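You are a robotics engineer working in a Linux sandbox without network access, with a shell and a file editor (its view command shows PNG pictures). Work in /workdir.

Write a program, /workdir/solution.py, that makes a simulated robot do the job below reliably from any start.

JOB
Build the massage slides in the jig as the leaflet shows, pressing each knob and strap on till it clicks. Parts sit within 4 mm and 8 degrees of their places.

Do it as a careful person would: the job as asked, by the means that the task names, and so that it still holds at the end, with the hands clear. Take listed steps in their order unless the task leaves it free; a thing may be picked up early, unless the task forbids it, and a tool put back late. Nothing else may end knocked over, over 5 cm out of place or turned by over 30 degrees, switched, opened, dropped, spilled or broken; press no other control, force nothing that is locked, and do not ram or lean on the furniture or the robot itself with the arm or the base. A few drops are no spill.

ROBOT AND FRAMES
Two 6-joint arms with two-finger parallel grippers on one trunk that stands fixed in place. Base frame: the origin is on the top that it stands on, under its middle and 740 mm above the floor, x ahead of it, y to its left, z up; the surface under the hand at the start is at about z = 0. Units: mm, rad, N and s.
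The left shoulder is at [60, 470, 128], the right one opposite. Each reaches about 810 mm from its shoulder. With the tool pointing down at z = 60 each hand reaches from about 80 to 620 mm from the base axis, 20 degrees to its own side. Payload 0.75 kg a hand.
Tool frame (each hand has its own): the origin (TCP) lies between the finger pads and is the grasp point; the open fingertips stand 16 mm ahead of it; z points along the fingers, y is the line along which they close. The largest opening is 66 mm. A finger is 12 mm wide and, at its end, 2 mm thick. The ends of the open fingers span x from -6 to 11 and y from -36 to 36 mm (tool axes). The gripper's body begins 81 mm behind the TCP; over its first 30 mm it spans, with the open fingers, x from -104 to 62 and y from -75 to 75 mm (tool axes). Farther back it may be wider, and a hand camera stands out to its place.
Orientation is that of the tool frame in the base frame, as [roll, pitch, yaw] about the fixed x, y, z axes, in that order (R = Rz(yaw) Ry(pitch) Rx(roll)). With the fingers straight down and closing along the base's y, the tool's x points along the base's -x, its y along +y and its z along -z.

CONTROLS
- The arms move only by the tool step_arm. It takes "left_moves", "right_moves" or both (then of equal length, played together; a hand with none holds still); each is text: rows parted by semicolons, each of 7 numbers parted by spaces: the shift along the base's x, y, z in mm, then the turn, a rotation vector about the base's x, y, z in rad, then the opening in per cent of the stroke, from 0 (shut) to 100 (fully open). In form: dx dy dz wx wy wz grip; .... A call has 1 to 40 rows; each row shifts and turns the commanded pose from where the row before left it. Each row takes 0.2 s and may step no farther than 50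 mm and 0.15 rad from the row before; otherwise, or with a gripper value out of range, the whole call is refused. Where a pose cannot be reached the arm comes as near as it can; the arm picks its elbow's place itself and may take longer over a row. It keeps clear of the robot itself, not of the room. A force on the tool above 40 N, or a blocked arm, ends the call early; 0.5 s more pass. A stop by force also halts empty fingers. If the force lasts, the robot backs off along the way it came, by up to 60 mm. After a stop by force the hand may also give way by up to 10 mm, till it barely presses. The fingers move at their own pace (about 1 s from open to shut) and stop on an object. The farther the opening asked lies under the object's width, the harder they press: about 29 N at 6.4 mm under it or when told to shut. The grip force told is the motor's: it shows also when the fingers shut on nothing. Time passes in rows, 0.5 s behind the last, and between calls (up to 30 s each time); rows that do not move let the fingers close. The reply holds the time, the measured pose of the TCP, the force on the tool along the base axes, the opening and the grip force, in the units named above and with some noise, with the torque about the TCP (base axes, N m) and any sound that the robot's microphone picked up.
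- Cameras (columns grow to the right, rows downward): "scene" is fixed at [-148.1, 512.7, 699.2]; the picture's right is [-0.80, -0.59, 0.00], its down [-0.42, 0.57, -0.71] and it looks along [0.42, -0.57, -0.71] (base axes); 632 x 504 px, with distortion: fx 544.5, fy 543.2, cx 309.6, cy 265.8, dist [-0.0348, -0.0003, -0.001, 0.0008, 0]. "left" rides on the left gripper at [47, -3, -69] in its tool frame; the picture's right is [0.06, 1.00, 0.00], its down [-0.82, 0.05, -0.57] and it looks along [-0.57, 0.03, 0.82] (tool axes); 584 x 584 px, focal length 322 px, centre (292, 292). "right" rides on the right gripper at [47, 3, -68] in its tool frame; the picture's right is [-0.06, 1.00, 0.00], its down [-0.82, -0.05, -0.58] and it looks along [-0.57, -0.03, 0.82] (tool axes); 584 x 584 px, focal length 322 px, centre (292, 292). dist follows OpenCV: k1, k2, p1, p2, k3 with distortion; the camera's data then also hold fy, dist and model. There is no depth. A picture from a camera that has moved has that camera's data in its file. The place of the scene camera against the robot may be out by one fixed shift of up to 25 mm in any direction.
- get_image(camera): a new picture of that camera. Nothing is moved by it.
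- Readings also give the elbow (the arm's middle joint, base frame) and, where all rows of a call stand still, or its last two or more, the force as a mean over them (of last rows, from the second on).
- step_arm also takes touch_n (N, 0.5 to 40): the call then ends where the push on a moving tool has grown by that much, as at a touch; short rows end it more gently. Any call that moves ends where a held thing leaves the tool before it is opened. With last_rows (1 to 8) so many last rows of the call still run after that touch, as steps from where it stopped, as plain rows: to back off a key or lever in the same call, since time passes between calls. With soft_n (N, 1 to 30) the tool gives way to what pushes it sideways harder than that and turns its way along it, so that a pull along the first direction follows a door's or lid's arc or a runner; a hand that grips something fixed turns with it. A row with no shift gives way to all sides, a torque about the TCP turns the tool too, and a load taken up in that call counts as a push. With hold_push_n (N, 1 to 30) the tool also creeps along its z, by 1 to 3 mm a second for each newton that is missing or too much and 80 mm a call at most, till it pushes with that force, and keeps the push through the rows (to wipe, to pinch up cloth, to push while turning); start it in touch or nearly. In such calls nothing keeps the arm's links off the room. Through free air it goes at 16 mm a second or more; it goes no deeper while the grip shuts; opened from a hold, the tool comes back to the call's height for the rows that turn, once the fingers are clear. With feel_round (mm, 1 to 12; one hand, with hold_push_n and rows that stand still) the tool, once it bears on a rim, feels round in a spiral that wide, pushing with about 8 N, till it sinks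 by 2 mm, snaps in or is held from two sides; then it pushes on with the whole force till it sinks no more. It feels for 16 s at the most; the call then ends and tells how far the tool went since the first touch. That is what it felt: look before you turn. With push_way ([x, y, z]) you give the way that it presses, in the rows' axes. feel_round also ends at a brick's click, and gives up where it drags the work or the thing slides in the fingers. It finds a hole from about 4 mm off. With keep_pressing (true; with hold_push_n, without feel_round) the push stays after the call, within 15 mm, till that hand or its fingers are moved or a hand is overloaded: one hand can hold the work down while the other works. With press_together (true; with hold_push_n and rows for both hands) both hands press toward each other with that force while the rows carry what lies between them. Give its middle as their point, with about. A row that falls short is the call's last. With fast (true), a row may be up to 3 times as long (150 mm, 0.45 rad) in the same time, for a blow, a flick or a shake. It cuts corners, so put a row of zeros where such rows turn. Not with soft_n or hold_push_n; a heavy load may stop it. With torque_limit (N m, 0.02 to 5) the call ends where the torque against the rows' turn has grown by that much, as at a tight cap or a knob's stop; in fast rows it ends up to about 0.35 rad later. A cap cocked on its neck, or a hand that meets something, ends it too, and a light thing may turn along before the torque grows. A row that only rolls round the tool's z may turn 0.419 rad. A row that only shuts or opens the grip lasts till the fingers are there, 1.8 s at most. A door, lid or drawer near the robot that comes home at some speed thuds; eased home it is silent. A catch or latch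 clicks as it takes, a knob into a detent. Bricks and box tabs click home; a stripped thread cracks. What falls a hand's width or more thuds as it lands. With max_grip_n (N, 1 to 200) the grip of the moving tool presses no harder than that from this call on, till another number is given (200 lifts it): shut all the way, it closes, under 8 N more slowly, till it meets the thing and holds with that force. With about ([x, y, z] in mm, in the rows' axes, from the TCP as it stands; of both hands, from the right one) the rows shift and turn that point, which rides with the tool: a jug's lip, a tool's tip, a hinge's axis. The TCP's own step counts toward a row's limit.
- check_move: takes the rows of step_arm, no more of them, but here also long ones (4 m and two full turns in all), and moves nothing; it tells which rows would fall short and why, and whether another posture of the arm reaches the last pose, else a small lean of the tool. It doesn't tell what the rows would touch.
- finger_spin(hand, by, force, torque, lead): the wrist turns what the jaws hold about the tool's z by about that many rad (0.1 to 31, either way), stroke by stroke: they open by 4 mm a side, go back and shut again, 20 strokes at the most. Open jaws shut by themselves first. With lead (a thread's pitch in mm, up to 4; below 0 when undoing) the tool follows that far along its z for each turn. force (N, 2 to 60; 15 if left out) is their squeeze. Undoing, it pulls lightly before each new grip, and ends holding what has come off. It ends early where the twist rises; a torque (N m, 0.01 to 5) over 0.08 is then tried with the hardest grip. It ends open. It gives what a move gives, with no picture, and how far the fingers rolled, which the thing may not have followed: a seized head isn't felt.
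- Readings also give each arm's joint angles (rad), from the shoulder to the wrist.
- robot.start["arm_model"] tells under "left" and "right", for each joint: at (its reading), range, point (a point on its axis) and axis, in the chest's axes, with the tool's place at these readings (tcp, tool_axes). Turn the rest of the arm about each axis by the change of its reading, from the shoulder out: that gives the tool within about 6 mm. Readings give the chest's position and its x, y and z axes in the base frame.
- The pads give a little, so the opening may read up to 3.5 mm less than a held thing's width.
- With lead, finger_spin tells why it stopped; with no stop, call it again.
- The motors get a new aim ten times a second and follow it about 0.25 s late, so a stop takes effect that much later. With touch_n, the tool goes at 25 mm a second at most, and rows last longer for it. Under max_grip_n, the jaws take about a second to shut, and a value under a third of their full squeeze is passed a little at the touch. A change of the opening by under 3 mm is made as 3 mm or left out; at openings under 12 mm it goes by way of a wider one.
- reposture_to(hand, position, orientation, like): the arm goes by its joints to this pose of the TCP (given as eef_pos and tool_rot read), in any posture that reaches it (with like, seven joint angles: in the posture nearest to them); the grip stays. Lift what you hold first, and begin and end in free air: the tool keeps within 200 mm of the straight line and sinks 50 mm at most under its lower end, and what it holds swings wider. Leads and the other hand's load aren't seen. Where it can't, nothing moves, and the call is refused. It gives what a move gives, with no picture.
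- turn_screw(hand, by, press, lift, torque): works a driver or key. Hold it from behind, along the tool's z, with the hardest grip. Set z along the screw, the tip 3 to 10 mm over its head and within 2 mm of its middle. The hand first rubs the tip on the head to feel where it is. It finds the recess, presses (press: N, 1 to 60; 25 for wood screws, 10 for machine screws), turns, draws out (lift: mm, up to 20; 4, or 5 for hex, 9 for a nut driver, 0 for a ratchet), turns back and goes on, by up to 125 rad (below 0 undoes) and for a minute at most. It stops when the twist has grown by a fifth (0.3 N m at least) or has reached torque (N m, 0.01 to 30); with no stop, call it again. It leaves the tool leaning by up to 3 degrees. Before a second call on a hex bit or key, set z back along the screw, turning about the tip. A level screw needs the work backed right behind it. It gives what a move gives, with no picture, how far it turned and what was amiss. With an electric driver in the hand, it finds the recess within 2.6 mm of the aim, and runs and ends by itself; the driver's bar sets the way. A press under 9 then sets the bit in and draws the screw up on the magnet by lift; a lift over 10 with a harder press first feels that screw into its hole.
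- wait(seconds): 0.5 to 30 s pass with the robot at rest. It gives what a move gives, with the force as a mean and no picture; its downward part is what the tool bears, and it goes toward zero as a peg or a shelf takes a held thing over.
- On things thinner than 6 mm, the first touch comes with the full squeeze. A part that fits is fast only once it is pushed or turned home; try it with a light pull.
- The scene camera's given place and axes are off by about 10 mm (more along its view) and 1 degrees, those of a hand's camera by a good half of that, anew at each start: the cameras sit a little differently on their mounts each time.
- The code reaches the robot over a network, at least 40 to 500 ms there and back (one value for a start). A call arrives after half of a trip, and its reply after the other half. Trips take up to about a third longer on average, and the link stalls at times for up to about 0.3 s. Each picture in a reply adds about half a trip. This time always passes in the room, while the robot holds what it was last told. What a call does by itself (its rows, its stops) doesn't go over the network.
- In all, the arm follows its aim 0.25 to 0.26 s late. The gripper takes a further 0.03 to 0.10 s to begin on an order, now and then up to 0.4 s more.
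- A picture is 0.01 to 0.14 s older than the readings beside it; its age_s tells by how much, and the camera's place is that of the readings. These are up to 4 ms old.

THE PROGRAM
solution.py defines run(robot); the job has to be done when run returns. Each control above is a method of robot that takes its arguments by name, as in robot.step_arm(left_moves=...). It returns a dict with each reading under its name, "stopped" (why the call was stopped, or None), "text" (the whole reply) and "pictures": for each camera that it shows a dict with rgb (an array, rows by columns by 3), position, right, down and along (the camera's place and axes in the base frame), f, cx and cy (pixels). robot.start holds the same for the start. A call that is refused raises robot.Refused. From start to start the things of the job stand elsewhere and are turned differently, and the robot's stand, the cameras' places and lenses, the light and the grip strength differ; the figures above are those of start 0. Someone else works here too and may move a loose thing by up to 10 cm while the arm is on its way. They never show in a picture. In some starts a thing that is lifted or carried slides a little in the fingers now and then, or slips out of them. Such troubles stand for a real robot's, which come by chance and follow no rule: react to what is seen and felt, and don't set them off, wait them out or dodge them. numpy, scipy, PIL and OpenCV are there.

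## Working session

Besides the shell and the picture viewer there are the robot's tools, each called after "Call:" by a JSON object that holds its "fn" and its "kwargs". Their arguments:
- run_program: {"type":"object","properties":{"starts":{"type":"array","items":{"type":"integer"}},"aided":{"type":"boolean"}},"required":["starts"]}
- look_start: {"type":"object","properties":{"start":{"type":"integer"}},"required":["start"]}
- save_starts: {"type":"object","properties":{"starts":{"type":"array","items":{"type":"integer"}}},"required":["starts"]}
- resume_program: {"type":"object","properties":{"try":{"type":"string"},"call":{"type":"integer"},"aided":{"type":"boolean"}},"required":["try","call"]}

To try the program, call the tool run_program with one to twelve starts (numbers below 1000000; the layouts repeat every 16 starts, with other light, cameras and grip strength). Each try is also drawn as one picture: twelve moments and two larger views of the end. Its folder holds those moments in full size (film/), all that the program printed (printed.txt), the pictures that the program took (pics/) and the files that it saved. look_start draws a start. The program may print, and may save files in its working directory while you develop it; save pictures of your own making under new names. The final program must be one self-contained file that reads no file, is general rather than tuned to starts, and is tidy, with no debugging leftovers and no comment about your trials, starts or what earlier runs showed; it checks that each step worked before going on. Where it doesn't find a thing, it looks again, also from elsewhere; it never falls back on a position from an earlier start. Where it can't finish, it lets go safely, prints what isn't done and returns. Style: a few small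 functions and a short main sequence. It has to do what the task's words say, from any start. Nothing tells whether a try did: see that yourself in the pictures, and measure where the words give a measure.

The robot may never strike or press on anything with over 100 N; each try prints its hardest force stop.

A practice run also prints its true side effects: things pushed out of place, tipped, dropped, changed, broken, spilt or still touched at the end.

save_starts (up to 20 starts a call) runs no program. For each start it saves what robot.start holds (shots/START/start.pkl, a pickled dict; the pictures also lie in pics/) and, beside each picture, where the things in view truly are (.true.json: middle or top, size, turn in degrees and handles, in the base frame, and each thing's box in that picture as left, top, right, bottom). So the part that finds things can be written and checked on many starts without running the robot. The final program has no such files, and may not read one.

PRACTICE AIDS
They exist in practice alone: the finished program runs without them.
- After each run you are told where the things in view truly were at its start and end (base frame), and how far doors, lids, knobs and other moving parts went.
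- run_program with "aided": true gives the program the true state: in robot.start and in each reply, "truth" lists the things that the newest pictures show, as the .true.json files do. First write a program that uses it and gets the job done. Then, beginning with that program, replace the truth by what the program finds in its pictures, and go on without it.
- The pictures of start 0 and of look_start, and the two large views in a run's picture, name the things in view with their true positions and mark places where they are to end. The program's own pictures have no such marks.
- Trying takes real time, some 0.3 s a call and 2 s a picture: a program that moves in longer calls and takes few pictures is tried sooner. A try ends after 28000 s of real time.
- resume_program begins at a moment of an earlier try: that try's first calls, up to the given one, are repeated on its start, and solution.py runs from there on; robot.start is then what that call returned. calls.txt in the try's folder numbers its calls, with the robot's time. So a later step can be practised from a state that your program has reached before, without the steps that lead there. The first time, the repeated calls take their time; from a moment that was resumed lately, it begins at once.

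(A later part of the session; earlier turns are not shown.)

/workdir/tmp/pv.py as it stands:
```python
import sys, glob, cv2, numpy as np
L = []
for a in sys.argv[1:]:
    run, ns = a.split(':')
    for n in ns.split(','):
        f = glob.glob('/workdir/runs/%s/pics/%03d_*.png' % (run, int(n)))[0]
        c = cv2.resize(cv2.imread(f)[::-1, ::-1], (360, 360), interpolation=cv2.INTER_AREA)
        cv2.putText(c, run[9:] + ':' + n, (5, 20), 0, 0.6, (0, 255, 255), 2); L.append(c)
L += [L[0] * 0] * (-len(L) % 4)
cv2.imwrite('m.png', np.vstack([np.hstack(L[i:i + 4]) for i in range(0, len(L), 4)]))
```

View /workdir/tmp/a.png

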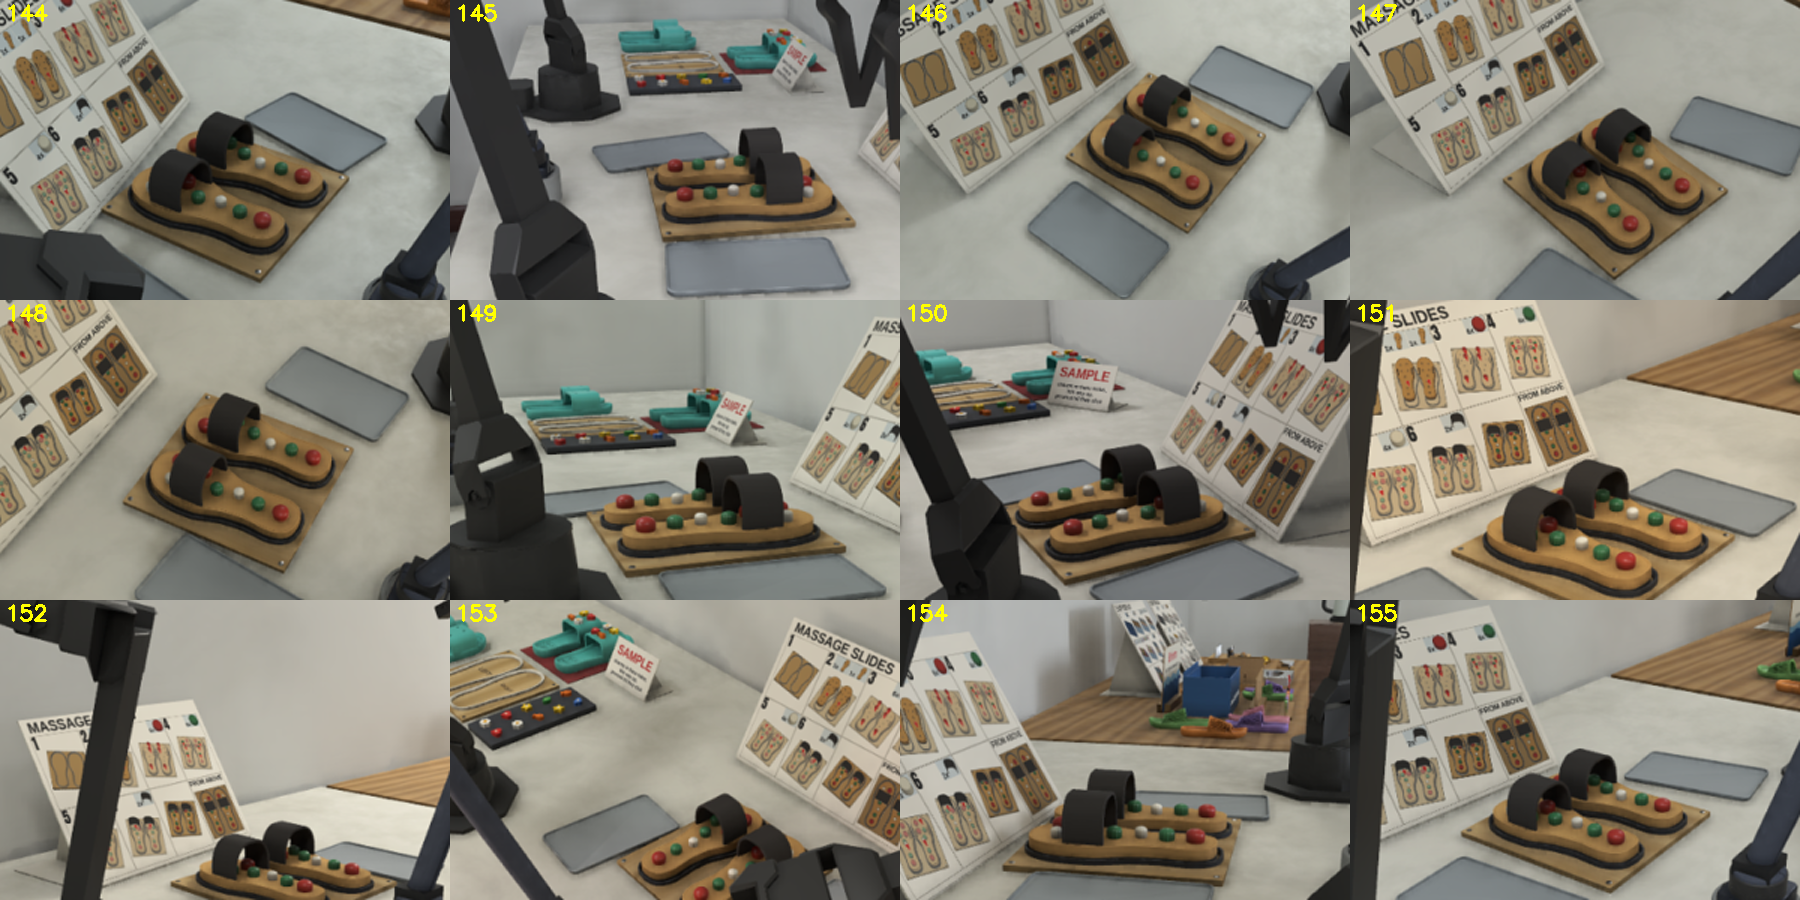

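Call:
{"fn": "run_program", "kwargs": {"starts": [160,161,162,163,165,166,168,170,172,173,174,182], "aided": false}}

```text
start 160: the program ran to its end; ended at 1775 s after 798 calls; force stops 0; side effects: none; picture: runs/032_start160/film.png
truly, at the start (base frame, mm): left-foot massage sole middle [277.0, 312.0, 15.0], turned 94.0 degrees; right-foot massage sole middle [358.0, -502.0, 15.0], turned 77.0 degrees; large red knob middle [299.0, 129.0, 12.0], turned -99.0 degrees; ribbed green knob middle [347.0, 121.0, 11.0], turned -99.0 degrees; small white knob middle [307.0, 176.0, 11.0], turned -99.0 degrees; ribbed green knob middle [260.0, 184.0, 11.0], turned -99.0 degrees; large red knob middle [205.0, 144.0, 12.0], turned -99.0 degrees; ribbed green knob middle [252.0, 137.0, 11.0], turned -99.0 degrees; large red knob middle [354.0, 168.0, 12.0], turned -99.0 degrees; small white knob middle [212.0, 192.0, 11.0], turned -99.0 degrees; sandal strap middle [606.0, 232.0, 26.0], turned 15.0 degrees; large red knob middle [313.0, -344.0, 12.0], turned -103.0 degrees; ribbed green knob middle [231.0, -275.0, 11.0], turned -103.0 degrees; small white knob middle [220.0, -321.0, 11.0], turned -103.0 degrees; ribbed green knob middle [277.0, -286.0, 11.0], turned -103.0 degrees; large red knob middle [266.0, -333.0, 12.0], turned -103.0 degrees
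truly, at the end (base frame, mm): left-foot massage sole middle [319.0, -44.0, 24.0], turned -90.0 degrees; right-foot massage sole middle [321.0, -157.0, 24.0], turned -90.0 degrees; large red knob middle [362.0, -61.0, 39.0], turned -149.0 degrees; ribbed green knob middle [328.0, -40.0, 39.0], turned -102.0 degrees; large red knob middle [225.0, -44.0, 39.0], turned -99.0 degrees; ribbed green knob middle [261.0, -44.0, 39.0], turned -86.0 degrees; small white knob middle [295.0, -48.0, 38.0], turned 142.0 degrees; sandal strap middle [360.0, -44.0, 53.0], turned 90.0 degrees; ribbed green knob middle [263.0, -157.0, 39.0], turned -105.0 degrees; small white knob middle [297.0, -153.0, 38.0], turned -105.0 degrees; ribbed green knob middle [330.0, -161.0, 39.0], turned -103.0 degrees; large red knob middle [227.0, -157.0, 39.0], turned -73.0 degrees; ribbed green knob middle [364.0, -174.0, 39.0], turned -90.0 degrees; large red knob middle [405.0, -141.0, 39.0], turned -90.0 degrees; sandal strap middle [362.0, -157.0, 53.0], turned -90.0 degrees; fish charm middle [315.0, 515.0, 15.0], turned -55.0 degrees
Both slides are built.

start 161: the program ran to its end; ended at 2405 s after 1004 calls; force stops 0; side effects: none; picture: runs/032_start161/film.png
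truly, at the start (base frame, mm): left-foot massage sole middle [266.0, 386.0, 15.0], turned -58.0 degrees; right-foot massage sole middle [249.0, -486.0, 15.0], turned 162.0 degrees; large red knob middle [245.0, 142.0, 12.0], turned -77.0 degrees; ribbed green knob middle [292.0, 153.0, 11.0], turned -77.0 degrees; small white knob middle [235.0, 189.0, 11.0], turned -77.0 degrees; ribbed green knob middle [188.0, 179.0, 11.0], turned -77.0 degrees; large red knob middle [152.0, 121.0, 12.0], turned -77.0 degrees; ribbed green knob middle [199.0, 132.0, 11.0], turned -77.0 degrees; large red knob middle [282.0, 200.0, 12.0], turned -77.0 degrees; small white knob middle [141.0, 168.0, 11.0], turned -77.0 degrees; sandal strap middle [567.0, 186.0, 26.0], turned 121.0 degrees; large red knob middle [312.0, -289.0, 12.0], turned -95.0 degrees; ribbed green knob middle [220.0, -232.0, 11.0], turned -95.0 degrees; small white knob middle [216.0, -280.0, 11.0], turned -95.0 degrees; ribbed green knob middle [268.0, -236.0, 11.0], turned -95.0 degrees; large red knob middle [264.0, -284.0, 12.0], turned -95.0 degrees
truly, at the end (base frame, mm): left-foot massage sole middle [320.0, 5.0, 24.0], turned -90.0 degrees; right-foot massage sole middle [320.0, -107.0, 24.0], turned -90.0 degrees; large red knob middle [363.0, -11.0, 39.0], turned 148.0 degrees; ribbed green knob middle [363.0, 23.0, 39.0], turned -120.0 degrees; small white knob middle [400.0, 24.0, 38.0], turned -75.0 degrees; ribbed green knob middle [262.0, 5.0, 39.0], turned -62.0 degrees; large red knob middle [226.0, 5.0, 39.0], turned -76.0 degrees; ribbed green knob middle [329.0, 10.0, 39.0], turned -65.0 degrees; large red knob middle [404.0, -10.0, 39.0], turned -60.0 degrees; small white knob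 middle [296.0, 1.0, 38.0], turned -46.0 degrees; sandal strap middle [361.0, 6.0, 53.0], turned 90.0 degrees; ribbed green knob middle [262.0, -107.0, 39.0], turned -112.0 degrees; small white knob middle [296.0, -103.0, 38.0], turned -95.0 degrees; ribbed green knob middle [329.0, -111.0, 39.0], turned -80.0 degrees; large red knob middle [226.0, -107.0, 39.0], turned -80.0 degrees; ribbed green knob middle [363.0, -125.0, 39.0], turned -96.0 degrees
Trying again: the left sole is not seen under the strap.
Trying again: the left sole is not where it was.
Both slides are built.

start 162: the program ran to its end; ended at 1727 s after 809 calls; force stops 0; side effects: none; picture: runs/032_start162/film.png
truly, at the start (base frame, mm): left-foot massage sole middle [125.0, 228.0, 15.0], turned -100.0 degrees; right-foot massage sole middle [333.0, -581.0, 15.0], turned -84.0 degrees; large red knob middle [326.0, 44.0, 12.0], turned -92.0 degrees; ribbed green knob middle [374.0, 43.0, 11.0], turned -92.0 degrees; small white knob middle [327.0, 92.0, 11.0], turned -92.0 degrees; ribbed green knob middle [279.0, 94.0, 11.0], turned -92.0 degrees; large red knob middle [230.0, 47.0, 12.0], turned -92.0 degrees; ribbed green knob middle [278.0, 46.0, 11.0], turned -92.0 degrees; large red knob middle [375.0, 91.0, 12.0], turned -92.0 degrees; small white knob middle [231.0, 95.0, 11.0], turned -92.0 degrees; sandal strap middle [447.0, 292.0, 26.0], turned -124.0 degrees; large red knob middle [301.0, -387.0, 12.0], turned -86.0 degrees; ribbed green knob middle [202.0, -346.0, 11.0], turned -86.0 degrees; small white knob middle [205.0, -394.0, 11.0], turned -86.0 degrees; ribbed green knob middle [250.0, -343.0, 11.0], turned -86.0 degrees; large red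 knob middle [253.0, -391.0, 12.0], turned -86.0 degrees
truly, at the end (base frame, mm): left-foot massage sole middle [319.0, -95.0, 24.0], turned -91.0 degrees; right-foot massage sole middle [319.0, -207.0, 24.0], turned -90.0 degrees; large red knob middle [361.0, -112.0, 39.0], turned -107.0 degrees; ribbed green knob middle [328.0, -91.0, 39.0], turned -119.0 degrees; large red knob middle [225.0, -94.0, 39.0], turned -107.0 degrees; ribbed green knob middle [261.0, -94.0, 39.0], turned -106.0 degrees; small white knob middle [295.0, -98.0, 38.0], turned -135.0 degrees; sandal strap middle [360.0, -95.0, 53.0], turned -91.0 degrees; ribbed green knob middle [261.0, -207.0, 39.0], turned -87.0 degrees; small white knob middle [295.0, -203.0, 38.0], turned 50.0 degrees; ribbed green knob middle [328.0, -211.0, 39.0], turned -70.0 degrees; large red knob middle [225.0, -207.0, 39.0], turned -55.0 degrees; ribbed green knob middle [362.0, -224.0, 39.0], turned -71.0 degrees; sandal strap middle [360.0, -207.0, 53.0], turned 90.0 degrees; flower charm middle [265.0, 465.0, 15.0], turned -80.0 degrees; charm rack middle [315.0, 490.0, 7.0], turned -90.0 degrees
Both slides are built.

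start 163: the program ran to its end; ended at 1848 s after 745 calls; force stops 0; side effects: none; picture: runs/032_start163/film.png
truly, at the start (base frame, mm): left-foot massage sole middle [203.0, 292.0, 15.0], turned -95.0 degrees; right-foot massage sole middle [431.0, -547.0, 15.0], turned 68.0 degrees; large red knob middle [206.0, 79.0, 12.0], turned -78.0 degrees; ribbed green knob middle [253.0, 89.0, 11.0], turned -78.0 degrees; small white knob middle [197.0, 126.0, 11.0], turned -78.0 degrees; ribbed green knob middle [150.0, 116.0, 11.0], turned -78.0 degrees; large red knob middle [112.0, 60.0, 12.0], turned -78.0 degrees; ribbed green knob middle [159.0, 69.0, 11.0], turned -78.0 degrees; large red knob middle [244.0, 136.0, 12.0], turned -78.0 degrees; small white knob middle [103.0, 107.0, 11.0], turned -78.0 degrees; sandal strap middle [553.0, 210.0, 26.0], turned 172.0 degrees; large red knob middle [292.0, -357.0, 12.0], turned -69.0 degrees; ribbed green knob middle [185.0, -347.0, 11.0], turned -69.0 degrees; small white knob middle [202.0, -392.0, 11.0], turned -69.0 degrees; ribbed green knob middle [230.0, -330.0, 11.0], turned -69.0 degrees; large red knob middle [247.0, -375.0, 12.0], turned -69.0 degrees
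truly, at the end (base frame, mm): left-foot massage sole middle [319.0, -45.0, 24.0], turned -90.0 degrees; right-foot massage sole middle [321.0, -155.0, 24.0], turned -90.0 degrees; large red knob middle [225.0, -44.0, 39.0], turned -80.0 degrees; small white knob middle [297.0, -151.0, 38.0], turned -108.0 degrees; ribbed green knob middle [261.0, -44.0, 39.0], turned -52.0 degrees; ribbed green knob middle [328.0, -41.0, 39.0], turned -125.0 degrees; large red knob middle [362.0, -62.0, 39.0], turned -78.0 degrees; small white knob middle [295.0, -48.0, 38.0], turned -78.0 degrees; sandal strap middle [360.0, -45.0, 53.0], turned -90.0 degrees; ribbed green knob middle [263.0, -156.0, 39.0], turned -67.0 degrees; ribbed green knob middle [330.0, -159.0, 39.0], turned -68.0 degrees; large red knob middle [227.0, -156.0, 39.0], turned -40.0 degrees; ribbed green knob middle [364.0, -172.0, 39.0], turned -54.0 degrees; large red knob middle [405.0, -139.0, 39.0], turned -55.0 degrees; sandal strap middle [362.0, -155.0, 53.0], turned 90.0 degrees; flower charm middle [215.0, 565.0, 15.0], turned -165.0 degrees
Trying again: the left sole is not where it was.
Both slides are built.

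start 165: the program ran to its end; ended at 157 s after 52 calls; force stops 0; side effects: none; picture: runs/032_start165/film.png
truly, at the start (base frame, mm): left-foot massage sole middle [296.0, 90.0, 15.0], turned -69.0 degrees; right-foot massage sole middle [218.0, -741.0, 15.0], turned 35.0 degrees; large red knob middle [266.0, -117.0, 12.0], turned -84.0 degrees; ribbed green knob middle [314.0, -112.0, 11.0], turned -84.0 degrees; small white knob middle [261.0, -69.0, 11.0], turned -84.0 degrees; ribbed green knob middle [213.0, -75.0, 11.0], turned -84.0 degrees; large red knob middle [171.0, -128.0, 12.0], turned -84.0 degrees; ribbed green knob middle [218.0, -122.0, 11.0], turned -84.0 degrees; large red knob middle [309.0, -64.0, 12.0], turned -84.0 degrees; small white knob middle [165.0, -80.0, 11.0], turned -84.0 degrees; sandal strap middle [546.0, 51.0, 26.0], turned 91.0 degrees; large red knob middle [348.0, -527.0, 12.0], turned -91.0 degrees; ribbed green knob middle [253.0, -477.0, 11.0], turned -91.0 degrees; small white knob middle [252.0, -525.0, 11.0], turned -91.0 degrees; ribbed green knob middle [301.0, -478.0, 11.0], turned -91.0 degrees; large red knob middle [300.0, -526.0, 12.0], turned -91.0 degrees
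truly, at the end (base frame, mm): left-foot massage sole middle [296.0, 90.0, 15.0], turned -69.0 degrees; right-foot massage sole middle [218.0, -741.0, 15.0], turned 35.0 degrees; large red knob middle [266.0, -117.0, 12.0], turned -84.0 degrees; ribbed green knob middle [314.0, -112.0, 11.0], turned -84.0 degrees; small white knob middle [261.0, -69.0, 11.0], turned -84.0 degrees; ribbed green knob middle [213.0, -75.0, 11.0], turned -84.0 degrees; large red knob middle [171.0, -128.0, 12.0], turned -84.0 degrees; ribbed green knob middle [218.0, -122.0, 11.0], turned -84.0 degrees; large red knob middle [309.0, -64.0, 12.0], turned -84.0 degrees; small white knob middle [165.0, -80.0, 11.0], turned -84.0 degrees; sandal strap middle [546.0, 51.0, 26.0], turned 91.0 degrees; large red knob middle [348.0, -527.0, 12.0], turned -91.0 degrees; ribbed green knob middle [253.0, -477.0, 11.0], turned -91.0 degrees; small white knob middle [252.0, -525.0, 11.0], turned -91.0 degrees; ribbed green knob middle [301.0, -478.0, 11.0], turned -91.0 degrees; large red knob middle [300.0, -526.0, 12.0], turned -91.0 degrees
Stopped: the left camera does not show its fingers. Not in place: right sole, left sole, red knob, red knob, red knob, red knob, red knob, red knob, green knob, green knob, green knob, green knob, green knob, green knob, white knob, white knob, white knob, white knob, strap, strap.

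start 166: the program ran to its end; ended at 1385 s after 682 calls; force stops 0; side effects: none; picture: runs/032_start166/film.png
truly, at the start (base frame, mm): left-foot massage sole middle [386.0, 217.0, 15.0], turned -34.0 degrees; right-foot massage sole middle [245.0, -644.0, 15.0], turned 79.0 degrees; large red knob middle [299.0, -21.0, 12.0], turned -88.0 degrees; ribbed green knob middle [347.0, -18.0, 11.0], turned -88.0 degrees; small white knob middle [297.0, 27.0, 11.0], turned -88.0 degrees; ribbed green knob middle [249.0, 25.0, 11.0], turned -88.0 degrees; large red knob middle [203.0, -25.0, 12.0], turned -88.0 degrees; ribbed green knob middle [251.0, -23.0, 11.0], turned -88.0 degrees; large red knob middle [345.0, 30.0, 12.0], turned -88.0 degrees; small white knob middle [201.0, 23.0, 11.0], turned -88.0 degrees; sandal strap middle [571.0, 166.0, 26.0], turned 156.0 degrees; large red knob middle [343.0, -422.0, 12.0], turned -83.0 degrees; ribbed green knob middle [242.0, -386.0, 11.0], turned -83.0 degrees; small white knob middle [247.0, -434.0, 11.0], turned -83.0 degrees; ribbed green knob middle [289.0, -380.0, 11.0], turned -83.0 degrees; large red knob middle [295.0, -428.0, 12.0], turned -83.0 degrees
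truly, at the end (base frame, mm): left-foot massage sole middle [321.0, -144.0, 24.0], turned -90.0 degrees; right-foot massage sole middle [319.0, -255.0, 24.0], turned -90.0 degrees; ribbed green knob middle [364.0, -127.0, 39.0], turned -88.0 degrees; ribbed green knob middle [330.0, -140.0, 39.0], turned -133.0 degrees; large red knob middle [227.0, -143.0, 39.0], turned -101.0 degrees; ribbed green knob middle [263.0, -143.0, 39.0], turned -102.0 degrees; small white knob middle [297.0, -148.0, 38.0], turned -118.0 degrees; sandal strap middle [362.0, -144.0, 53.0], turned 89.0 degrees; large red knob middle [362.0, -238.0, 39.0], turned -69.0 degrees; ribbed green knob middle [261.0, -256.0, 39.0], turned -52.0 degrees; small white knob middle [295.0, -251.0, 38.0], turned -39.0 degrees; ribbed green knob middle [328.0, -259.0, 39.0], turned -67.0 degrees; large red knob middle [225.0, -256.0, 39.0], turned -38.0 degrees; small white knob middle [399.0, -273.0, 38.0], turned -50.0 degrees; sandal strap middle [360.0, -255.0, 53.0], turned 90.0 degrees; star charm middle [316.0, 465.0, 15.0], turned -65.0 degrees
Both slides are built.

start 168: the program ran to its end; ended at 1641 s after 748 calls; force stops 0; side effects: none; picture: runs/032_start168/film.png
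truly, at the start (base frame, mm): left-foot massage sole middle [514.0, 287.0, 15.0], turned 89.0 degrees; right-foot massage sole middle [364.0, -564.0, 15.0], turned -15.0 degrees; large red knob middle [260.0, 78.0, 12.0], turned -99.0 degrees; ribbed green knob middle [308.0, 70.0, 11.0], turned -99.0 degrees; small white knob middle [268.0, 125.0, 11.0], turned -99.0 degrees; ribbed green knob middle [221.0, 133.0, 11.0], turned -99.0 degrees; large red knob middle [166.0, 94.0, 12.0], turned -99.0 degrees; ribbed green knob middle [213.0, 86.0, 11.0], turned -99.0 degrees; large red knob middle [316.0, 118.0, 12.0], turned -99.0 degrees; small white knob middle [173.0, 141.0, 11.0], turned -99.0 degrees; sandal strap middle [431.0, 94.0, 26.0], turned 118.0 degrees; large red knob middle [312.0, -328.0, 12.0], turned -88.0 degrees; ribbed green knob middle [214.0, -284.0, 11.0], turned -88.0 degrees; small white knob middle [216.0, -332.0, 11.0], turned -88.0 degrees; ribbed green knob middle [262.0, -282.0, 11.0], turned -88.0 degrees; large red knob middle [264.0, -330.0, 12.0], turned -88.0 degrees
truly, at the end (base frame, mm): left-foot massage sole middle [319.0, -43.0, 24.0], turned -90.0 degrees; right-foot massage sole middle [319.0, -157.0, 24.0], turned -90.0 degrees; small white knob middle [399.0, -25.0, 38.0], turned -82.0 degrees; ribbed green knob middle [328.0, -39.0, 39.0], turned 158.0 degrees; large red knob middle [225.0, -43.0, 39.0], turned -101.0 degrees; ribbed green knob middle [261.0, -43.0, 39.0], turned -67.0 degrees; large red knob middle [403.0, -59.0, 39.0], turned -145.0 degrees; small white knob middle [295.0, -47.0, 38.0], turned -67.0 degrees; sandal strap middle [360.0, -43.0, 53.0], turned 91.0 degrees; ribbed green knob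 middle [261.0, -156.0, 39.0], turned -101.0 degrees; small white knob middle [295.0, -153.0, 38.0], turned -87.0 degrees; ribbed green knob middle [328.0, -161.0, 39.0], turned -73.0 degrees; large red knob middle [225.0, -156.0, 39.0], turned -71.0 degrees; large red knob middle [403.0, -142.0, 39.0], turned -86.0 degrees; small white knob middle [398.0, -176.0, 38.0], turned -72.0 degrees; sandal strap middle [360.0, -157.0, 53.0], turned 90.0 degrees
Both slides are built.

start 170: the program ran to its end; ended at 1581 s after 724 calls; force stops 0; side effects: none; picture: runs/032_start170/film.png
truly, at the start (base frame, mm): left-foot massage sole middle [234.0, 324.0, 15.0], turned -169.0 degrees; right-foot massage sole middle [347.0, -460.0, 15.0], turned 96.0 degrees; large red knob middle [327.0, 74.0, 12.0], turned -90.0 degrees; ribbed green knob middle [375.0, 74.0, 11.0], turned -90.0 degrees; small white knob middle [327.0, 122.0, 11.0], turned -90.0 degrees; ribbed green knob middle [279.0, 122.0, 11.0], turned -90.0 degrees; large red knob middle [231.0, 75.0, 12.0], turned -90.0 degrees; ribbed green knob middle [279.0, 74.0, 11.0], turned -90.0 degrees; large red knob middle [375.0, 122.0, 12.0], turned -90.0 degrees; small white knob middle [231.0, 123.0, 11.0], turned -90.0 degrees; sandal strap middle [462.0, 232.0, 26.0], turned 179.0 degrees; large red knob middle [283.0, -322.0, 12.0], turned -86.0 degrees; ribbed green knob middle [184.0, -280.0, 11.0], turned -86.0 degrees; small white knob middle [188.0, -328.0, 11.0], turned -86.0 degrees; ribbed green knob middle [232.0, -277.0, 11.0], turned -86.0 degrees; large red knob middle [235.0, -325.0, 12.0], turned -86.0 degrees
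truly, at the end (base frame, mm): left-foot massage sole middle [319.0, -43.0, 24.0], turned -89.0 degrees; right-foot massage sole middle [319.0, -155.0, 24.0], turned -90.0 degrees; small white knob middle [399.0, -24.0, 38.0], turned -90.0 degrees; ribbed green knob middle [328.0, -39.0, 39.0], turned -88.0 degrees; large red knob middle [225.0, -44.0, 39.0], turned -90.0 degrees; ribbed green knob middle [261.0, -44.0, 39.0], turned -76.0 degrees; large red knob middle [404.0, -58.0, 39.0], turned -153.0 degrees; small white knob middle [295.0, -47.0, 38.0], turned -76.0 degrees; sandal strap middle [360.0, -43.0, 53.0], turned -89.0 degrees; ribbed green knob middle [261.0, -156.0, 39.0], turned -101.0 degrees; small white knob middle [295.0, -152.0, 38.0], turned -88.0 degrees; ribbed green knob middle [328.0, -159.0, 39.0], turned -87.0 degrees; large red knob middle [225.0, -156.0, 39.0], turned -71.0 degrees; large red knob middle [402.0, -139.0, 39.0], turned -88.0 degrees; small white knob middle [399.0, -173.0, 38.0], turned -71.0 degrees; sandal strap middle [360.0, -155.0, 53.0], turned -90.0 degrees
Both slides are built.

start 172: the program ran to its end; ended at 1685 s after 768 calls; force stops 0; side effects: none; picture: runs/032_start172/film.png
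truly, at the start (base frame, mm): left-foot massage sole middle [327.0, 231.0, 15.0], turned 47.0 degrees; right-foot massage sole middle [183.0, -601.0, 15.0], turned -81.0 degrees; large red knob middle [378.0, -3.0, 12.0], turned -93.0 degrees; ribbed green knob middle [426.0, -5.0, 11.0], turned -93.0 degrees; small white knob middle [380.0, 45.0, 11.0], turned -93.0 degrees; ribbed green knob middle [332.0, 48.0, 11.0], turned -93.0 degrees; large red knob middle [282.0, 2.0, 12.0], turned -93.0 degrees; ribbed green knob middle [330.0, 0.0, 11.0], turned -93.0 degrees; large red knob middle [428.0, 43.0, 12.0], turned -93.0 degrees; small white knob middle [284.0, 50.0, 11.0], turned -93.0 degrees; sandal strap middle [558.0, 98.0, 26.0], turned -71.0 degrees; large red knob middle [320.0, -424.0, 12.0], turned -95.0 degrees; ribbed green knob middle [228.0, -368.0, 11.0], turned -95.0 degrees; small white knob middle [224.0, -416.0, 11.0], turned -95.0 degrees; ribbed green knob middle [276.0, -372.0, 11.0], turned -95.0 degrees; large red knob middle [272.0, -420.0, 12.0], turned -95.0 degrees
truly, at the end (base frame, mm): left-foot massage sole middle [319.0, -145.0, 24.0], turned -90.0 degrees; right-foot massage sole middle [319.0, -256.0, 24.0], turned -90.0 degrees; ribbed green knob middle [328.0, -141.0, 39.0], turned 103.0 degrees; large red knob middle [225.0, -145.0, 39.0], turned -94.0 degrees; ribbed green knob middle [261.0, -256.0, 39.0], turned -108.0 degrees; small white knob middle [295.0, -149.0, 38.0], turned -108.0 degrees; sandal strap middle [360.0, -145.0, 53.0], turned -90.0 degrees; large red knob middle [362.0, -240.0, 39.0], turned -66.0 degrees; ribbed green knob middle [261.0, -145.0, 39.0], turned -79.0 degrees; small white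 knob middle [295.0, -252.0, 38.0], turned 174.0 degrees; ribbed green knob middle [328.0, -261.0, 39.0], turned -81.0 degrees; large red knob middle [225.0, -256.0, 39.0], turned -64.0 degrees; small white knob middle [398.0, -275.0, 38.0], turned -51.0 degrees; sandal strap middle [360.0, -257.0, 53.0], turned 90.0 degrees; heart charm middle [264.0, 465.0, 15.0], turned -110.0 degrees; star charm middle [316.0, 465.0, 15.0], turned -65.0 degrees
Both slides are built.

start 173: the program ran to its end; ended at 1584 s after 738 calls; force stops 0; side effects: none; picture: runs/032_start173/film.png
truly, at the start (base frame, mm): left-foot massage sole middle [179.0, 201.0, 15.0], turned 115.0 degrees; right-foot massage sole middle [371.0, -615.0, 15.0], turned -50.0 degrees; large red knob middle [258.0, -9.0, 12.0], turned -79.0 degrees; ribbed green knob middle [305.0, 0.0, 11.0], turned -79.0 degrees; small white knob middle [249.0, 38.0, 11.0], turned -79.0 degrees; ribbed green knob middle [202.0, 28.0, 11.0], turned -79.0 degrees; large red knob middle [164.0, -28.0, 12.0], turned -79.0 degrees; ribbed green knob middle [211.0, -19.0, 11.0], turned -79.0 degrees; large red knob middle [296.0, 47.0, 12.0], turned -79.0 degrees; small white knob middle [155.0, 19.0, 11.0], turned -79.0 degrees; sandal strap middle [407.0, 192.0, 26.0], turned -124.0 degrees; large red knob middle [372.0, -434.0, 12.0], turned -96.0 degrees; ribbed green knob middle [281.0, -377.0, 11.0], turned -96.0 degrees; small white knob middle [276.0, -425.0, 11.0], turned -96.0 degrees; ribbed green knob middle [329.0, -382.0, 11.0], turned -96.0 degrees; large red knob middle [324.0, -429.0, 12.0], turned -96.0 degrees
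truly, at the end (base frame, mm): left-foot massage sole middle [319.0, -145.0, 24.0], turned -91.0 degrees; right-foot massage sole middle [318.0, -255.0, 24.0], turned -90.0 degrees; small white knob middle [399.0, -127.0, 38.0], turned -95.0 degrees; ribbed green knob middle [261.0, -144.0, 39.0], turned -109.0 degrees; large red knob middle [225.0, -144.0, 39.0], turned -96.0 degrees; ribbed green knob middle [328.0, -141.0, 39.0], turned -125.0 degrees; small white knob middle [295.0, -148.0, 38.0], turned -109.0 degrees; sandal strap middle [360.0, -145.0, 53.0], turned 89.0 degrees; ribbed green knob middle [261.0, -256.0, 39.0], turned -66.0 degrees; small white knob middle [294.0, -252.0, 38.0], turned -66.0 degrees; ribbed green knob middle [328.0, -260.0, 39.0], turned -80.0 degrees; large red knob middle [225.0, -256.0, 39.0], turned -65.0 degrees; large red knob middle [402.0, -239.0, 39.0], turned -80.0 degrees; small white knob middle [399.0, -273.0, 38.0], turned -54.0 degrees; sandal strap middle [360.0, -255.0, 53.0], turned 90.0 degrees; heart charm middle [264.0, 465.0, 15.0], turned -110.0 degrees
Both slides are built.

start 174: the program ran to its end; ended at 1486 s after 750 calls; force stops 0; side effects: none; picture: runs/032_start174/film.png
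truly, at the start (base frame, mm): left-foot massage sole middle [409.0, 108.0, 15.0], turned -82.0 degrees; right-foot massage sole middle [205.0, -749.0, 15.0], turned -139.0 degrees; large red knob middle [330.0, -86.0, 12.0], turned -82.0 degrees; ribbed green knob middle [378.0, -80.0, 11.0], turned -82.0 degrees; small white knob middle [324.0, -39.0, 11.0], turned -82.0 degrees; ribbed green knob middle [276.0, -45.0, 11.0], turned -82.0 degrees; large red knob middle [235.0, -99.0, 12.0], turned -82.0 degrees; ribbed green knob middle [283.0, -93.0, 11.0], turned -82.0 degrees; large red knob middle [371.0, -33.0, 12.0], turned -82.0 degrees; sandal strap middle [561.0, -22.0, 26.0], turned 80.0 degrees; large red knob middle [319.0, -547.0, 12.0], turned -95.0 degrees; ribbed green knob middle [228.0, -490.0, 11.0], turned -95.0 degrees; small white knob middle [223.0, -538.0, 11.0], turned -95.0 degrees; ribbed green knob middle [275.0, -495.0, 11.0], turned -95.0 degrees; large red knob middle [271.0, -542.0, 12.0], turned -95.0 degrees; ribbed green knob middle [323.0, -499.0, 11.0], turned -95.0 degrees
truly, at the end (base frame, mm): left-foot massage sole middle [319.0, -245.0, 24.0], turned -90.0 degrees; right-foot massage sole middle [320.0, -355.0, 24.0], turned -90.0 degrees; ribbed green knob middle [362.0, -228.0, 39.0], turned -82.0 degrees; ribbed green knob middle [261.0, -244.0, 39.0], turned -97.0 degrees; large red knob middle [225.0, -244.0, 39.0], turned -97.0 degrees; ribbed green knob middle [328.0, -241.0, 39.0], turned -111.0 degrees; small white knob middle [295.0, -248.0, 38.0], turned -112.0 degrees; sandal strap middle [360.0, -245.0, 53.0], turned 90.0 degrees; large red knob middle [403.0, -339.0, 39.0], turned -61.0 degrees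; small white knob middle [296.0, -351.0, 38.0], turned -158.0 degrees; ribbed green knob middle [262.0, -356.0, 39.0], turned -64.0 degrees; large red knob middle [362.0, -338.0, 39.0], turned -50.0 degrees; ribbed green knob middle [329.0, -359.0, 39.0], turned -65.0 degrees; large red knob middle [226.0, -356.0, 39.0], turned -62.0 degrees; small white knob middle [400.0, -373.0, 38.0], turned -35.0 degrees; sandal strap middle [361.0, -355.0, 53.0], turned 90.0 degrees
Trying again: the red knob is not where it was.
Both slides are built.

start 182: the program ran to its end; ended at 1581 s after 723 calls; force stops 0; side effects: none; picture: runs/032_start182/film.png
truly, at the start (base frame, mm): left-foot massage sole middle [386.0, 217.0, 15.0], turned -34.0 degrees; right-foot massage sole middle [245.0, -644.0, 15.0], turned 79.0 degrees; large red knob middle [299.0, -21.0, 12.0], turned -88.0 degrees; ribbed green knob middle [347.0, -18.0, 11.0], turned -88.0 degrees; small white knob middle [297.0, 27.0, 11.0], turned -88.0 degrees; ribbed green knob middle [249.0, 25.0, 11.0], turned -88.0 degrees; large red knob middle [203.0, -25.0, 12.0], turned -88.0 degrees; ribbed green knob middle [251.0, -23.0, 11.0], turned -88.0 degrees; large red knob middle [345.0, 30.0, 12.0], turned -88.0 degrees; small white knob middle [201.0, 23.0, 11.0], turned -88.0 degrees; sandal strap middle [571.0, 166.0, 26.0], turned 156.0 degrees; large red knob middle [343.0, -422.0, 12.0], turned -83.0 degrees; ribbed green knob middle [242.0, -386.0, 11.0], turned -83.0 degrees; small white knob middle [247.0, -434.0, 11.0], turned -83.0 degrees; ribbed green knob middle [289.0, -380.0, 11.0], turned -83.0 degrees; large red knob middle [295.0, -428.0, 12.0],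 turned -83.0 degrees
truly, at the end (base frame, mm): left-foot massage sole middle [320.0, -145.0, 24.0], turned -90.0 degrees; right-foot massage sole middle [321.0, -257.0, 24.0], turned -90.0 degrees; large red knob middle [363.0, -162.0, 39.0], turned -102.0 degrees; ribbed green knob middle [329.0, -141.0, 39.0], turned -119.0 degrees; large red knob middle [226.0, -144.0, 39.0], turned -102.0 degrees; ribbed green knob middle [262.0, -145.0, 39.0], turned -103.0 degrees; small white knob middle [296.0, -149.0, 38.0], turned -119.0 degrees; sandal strap middle [361.0, -145.0, 53.0], turned -90.0 degrees; ribbed green knob middle [263.0, -257.0, 39.0], turned -54.0 degrees; small white knob middle [297.0, -253.0, 38.0], turned -53.0 degrees; ribbed green knob middle [330.0, -261.0, 39.0], turned -67.0 degrees; large red knob middle [227.0, -257.0, 39.0], turned -38.0 degrees; ribbed green knob middle [364.0, -274.0, 39.0], turned -53.0 degrees; large red knob middle [405.0, -241.0, 39.0], turned -68.0 degrees; sandal strap middle [362.0, -257.0, 53.0], turned -90.0 degrees; heart charm middle [264.0, 465.0, 15.0], turned -110.0 degrees
Trying again: the right arm was stopped (stopped in row 5 (right hand): the held thing left the tool; the commanded pose is now the measured one).
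Both slides are built.
```

```bash
cd /workdir; cat src/arm.py; ls runs/032_start165/pics | grep png | tr '\n' ' '; cd tmp; python3 pv.py 032_start165:$(ls ../runs/032_start165/pics | grep 'left.png' | head -8 | cut -c1-3 | tr '\n' ',' | sed 's/,$//')
```

```text
# ---------------------------------------------------------------- the arms

FULL_OPENING = 66.0
JOINT_LOW = np.array([-1.58, 0.25, 0.3, -2.9, 0.3, -2.93])      # the waist is counted outward, away from the trunk
JOINT_HIGH = np.array([2.9, 3.0, 2.8, 2.9, 2.1, 2.93])
JOINT_STIFFNESS = 1000 * np.array([150.0, 350, 450, 60, 80, 60])


class Trouble(Exception):
    """A step did not work."""


def persist(action, *arguments):
    """Try an action with one argument after the other, until it goes without trouble."""
    for argument in arguments[:-1]:
        with suppress(Trouble):
            return action(argument)
    return action(arguments[-1])


def pose_in(reply, side):
    roll, pitch, yaw = reply[side + '_tool_rot']
    return frame(reply[side + '_eef_pos'], rot(Z, yaw) @ rot(Y, pitch) @ rot(X, roll))


def camera_in(pic):
    u, _, v = np.linalg.svd(np.array([pic['right'], pic['down'], pic['along']]).T)
    return frame(pic['position'], u @ v)


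def finger_points(opening, s):
    """Corners of one finger in the tool frame: its tip first, then points along its long edges."""
    p = np.array([(8.1, 0, 16), (-1.7, 0, 16), (8.1, 1.5, 16), (-15.9, 3.9, -24), (14, 15.1, -14),
                  (-24, 6, -47), (19, 5.5, -40), (20, 29, -44), (-24, 60, -47), (17, 45, -30)], float)
    return (p + [0, opening / 2, 0]) * [1, s, 1]


def finger_marks(opening):
    edges = []
    for s in (-1, 1):
        near, far, outer, far_base, outer_base = finger_points(opening, s)[:5]
        a, b = np.array([far_base, far, outer]), np.array([far, near, outer + 0.6 * (outer_base - outer)])
        edges.append(along_segments(*(b, a)[::s], 1.0))
    return lambda shot, T: [(*joined(edges), DARK, False)]


class Arm:
    """One arm. Poses given to it and taken from it are true ones: the errors of its readings are allowed for."""

    def __init__(self, robot, side):
        self.robot, self.side = robot, side
        self.errors = np.zeros(12)      # six joint offsets, then a shift and turn of the tool
        self.shoulder_way = 0.0         # the direction in which the shoulder last turned
        self.sightings, self.sounds, self.white, self.grip = [], [], np.ones(3), FULL_OPENING
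        self.read(robot.start)
        self.take_aim()
        self.mount = self.stated_mount = inv(pose_in(robot.start, side)) @ camera_in(robot.start['pictures'][side])

    def listen(self, reply):
        """Note the sounds of parts that snap on or pop off."""
        self.sounds += re.findall(r'\b(snap|pop)\b', reply['text'])

    def read(self, reply):
        self.listen(reply)
        self.reply = reply
        self.q = inverse(self.side, pose_in(reply, self.side))
        self.opening = reply[self.side + '_grip_width']
        self.force = np.array(reply[self.side + '_contact_force'])

    def take_aim(self):
        """Make the pose that was last read the commanded one, which is not known at the start and after a stop."""
        self.aim, self.sag = self.q.copy(), np.zeros(6)
        place, angles, joints = (self.reply[self.side + key] for key in ('_eef_pos', '_tool_rot', '_joint angles'))
        try:
            self.read(self.robot.reposture_to(hand=self.side, position=place, orientation=angles, like=joints))
            self.adrift = False
        except self.robot.Refused:
            self.adrift = True

    @property
    def bears(self):
        """Whether the hand is pressing down on something."""
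        return self.force[2] > 12

    def true_pose(self, q, errors=None):
        errors = self.errors if errors is None else errors
        return forward(self.side, q + errors[:6]) @ nudge(errors[6:])

    @property
    def pose(self):
        return self.true_pose(self.q)

    def joints(self, T):
        """Joint readings that put the tool at T."""
        return inverse(self.side, T @ inv(nudge(self.errors[6:]))) - self.errors[:6]

    def slack(self, T):
        """How far the joints stay from their limits at T; below 0 it is out of reach."""
        q = self.joints(T) * (-MIRROR[self.side], 1, 1, 1, 1, 1)
        return np.minimum(q - JOINT_LOW, JOINT_HIGH - q).min(-1)

    def resting_band(self, q):
        """Middle and half width of the range in which each joint comes to rest, counted from its aim."""
        lever = (UPPER_ARM * np.cos(q[1]) + FOREARM * np.cos(q[1] - q[2])) / 1000
        middle = np.array([0, 0.009 - 0.067 * lever, 0.002, 0, 0, 0])
        half = np.array([0.0015, 0.001 + 0.04 * lever, 0.005, 0.0015, 0.003, 0.0015])
        return middle + self.sag, half

    def rows_to(self, aim):
        """Shifts and turns that lead on to a joint aim, each short enough for one row."""
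        start, swing = self.aim, abs(aim - self.aim)
        way = norm(forward(self.side, aim)[:3, 3] - forward(self.side, start)[:3, 3])
        count = int(max(way / 30, swing.sum() / 0.14, swing[:3].sum() / 0.07)) + 1
        poses = forward(self.side, np.linspace(start, aim, count + 1))
        self.aim = aim
        return [[*(b[:3, 3] - a[:3, 3]), *turn_of(b[:3, :3] @ a[:3, :3].T)] for a, b in zip(poses, poses[1:])]

    def send(self, aims, hold=1, **options):
        """Command a series of joint aims, then hold still for some rows. False if the arm was stopped."""
        steps = [step for aim in aims for step in self.rows_to(aim)] + [[0] * 6] * hold
        rows = [step + [100 * self.grip / FULL_OPENING] for step in steps]
        for i in range(0, len(rows), 40):
            text = '; '.join(' '.join('%.6f' % v for v in row) for row in rows[i:i + 40])
            reply = self.robot.step_arm(**{self.side + '_moves': text}, **options)
            JOINTS(self, reply, aims, len(rows), options)
            self.read(reply)
            if reply['stopped'] or options or 'out of reach' in reply['text']:
                self.aim, self.adrift = self.q.copy(), True
                if not reply['stopped']:
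                    self.take_aim()
                return False
        return True

    def follow(self, path, learn=True):
        """Run through joint positions, aiming past each by what gravity and friction will hold back."""
        aims, last, aim = [], self.q, self.aim
        for q in path:
            middle, half = self.resting_band(q)
            way = np.where(abs(q - last) > 0.0007, np.sign(q - last), 0)
            aim = np.where(way != 0, q - middle + way * half, np.clip(aim, q - middle - half, q - middle + half))
            aims.append(aim)
            last, self.shoulder_way = q, way[1] or self.shoulder_way
        done = self.send(aims)
        if done and learn and not self.bears:
            self.sag += 0.8 * np.where(way != 0, self.q - last, 0).clip(-0.02, 0.02)
        return done

    def steer(self, T, point=(2.5, 0, 16)):
        """Joints for a small move to T. The shoulder has the most friction: rather than turn it back or by very
        little, the tool is tilted slightly about a point of its own."""
        def tilted(angle):
            about = frame(apply(T, point), rot(Z, q[0]))
            return self.joints(about @ frame(R=rot(Y, angle)) @ inv(about) @ T)

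        q = self.joints(T)
        if abs(q[1] - self.q[1]) > 0.015 or (q[1] - self.q[1]) * self.shoulder_way > 0.004:
            return q
        angle = 0.01 * (self.q[1] - q[1]) / (tilted(0.01)[1] - q[1])
        return tilted(angle) if abs(angle) < 0.02 else q

    def line(self, A, B, step=20):
        """Joint positions on the straight way from A to B."""
        shift, swing = B[:3, 3] - A[:3, 3], turn_of(B[:3, :3] @ A[:3, :3].T)
        t = np.linspace(0, 1, int(max(norm(shift) / step, norm(swing) / 0.1)) + 2)[1:, None]
        return self.joints(frame(A[:3, 3] + shift * t, turn(swing * t) @ A[:3, :3]))

    def arc(self, A, B):
        """Joint positions on an even way of the joints from A to B, with the tool kept from dipping."""
        a, b = self.joints(A), self.joints(B)
        q = np.linspace(a, b, int(max(abs(b - a).sum() / 0.13, abs(b - a)[:3].sum() / 0.06)) + 2)[1:]
        T = self.true_pose(q)
        T[:, 2, 3] = np.linspace(A[2, 3], B[2, 3], len(q) + 1)[1:]
        return np.where(self.slack(T)[:, None] > 0, self.joints(T), q)

    def run(self, path, within):
        """Follow a path and settle at its end, or on whatever the hand comes down on just before."""
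        goal = self.true_pose(path[-1])
        if self.slack(goal) < -0.08:
            raise Trouble('the %s arm cannot reach its goal' % self.side)
        for _ in range(7):
            if not self.follow(path):
                raise Trouble('the %s arm was stopped (%s)' % (self.side, self.reply['stopped'] or 'out of reach'))
            if self.bears:
                LOG('   bears', self.force, gap(self.pose, goal))
                return self.relax()
            if norm(gap(self.pose, goal)[:3]) <= within:
                return
            path = [self.steer(goal)]

    def move(self, T, within=4.0):
        self.run(self.line(self.pose, T), within)

    def push(self, force):
        """Press down harder by that force, by aiming each joint as far as it will give."""
        lever = (forward(self.side, self.q + 1e-4 * np.eye(6)) - forward(self.side, self.q))[:, 2, 3] / 1e-4
        return self.send([self.aim - force * lever / JOINT_STIFFNESS], hold=2)

    def relax(self):
        """Stop pressing, and stay in place."""
        self.follow([self.q], learn=False)

        self.grip = opening
        self.send([], hold=4)

    def look(self):
        reply = self.robot.get_image(camera=self.side)
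        self.listen(reply)
        pic = reply['pictures'][self.side]
        return Shot(pic, self, inverse(self.side, camera_in(pic) @ inv(self.stated_mount)))

    def learn_camera(self, shots):
        """Find where the camera sits against the open fingers, and what the table's colour looks like to it."""
        pixels = np.vstack([s.raw[:200:4, ::4].reshape(-1, 3) for s in shots]).astype(float)
        level = pixels.mean(1)
        table = (np.ptp(pixels, axis=1) < 0.3 * level) & (level > 0.75 * np.percentile(level, 90))
        self.white = np.median(pixels[table], 0) / 180
        shot = shots[0]
        shot.rgb, shot.free[3:-3, 3:-3] = np.max([s.rgb for s in shots], 0), 1
        found = fit(shot, shot.tool, finger_marks(shot.opening), [10] * 3 + [0.008] * 3,
                    (60, 45, 45, 30, 20, 10, 5, 3, 2))
        if found.share < 0.7:
            raise Trouble('the %s camera does not show its fingers' % self.side)
        self.mount = inv(found.pose) @ shot.pose
        for shot in shots:
            shot.develop()
000_left.png 000_right.png 000_scene.png 010_left.png 013_left.png 016_left.png 019_left.png 022_left.png 024_left.png 027_left.png 033_left.png 035_left.png 038_left.png 040_left.png 043_left.png 045_left.png 048_left.png 053_left.png 056_left.png 059_left.png 061_left.png 064_left.png 066_left.png 069_left.png 
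```

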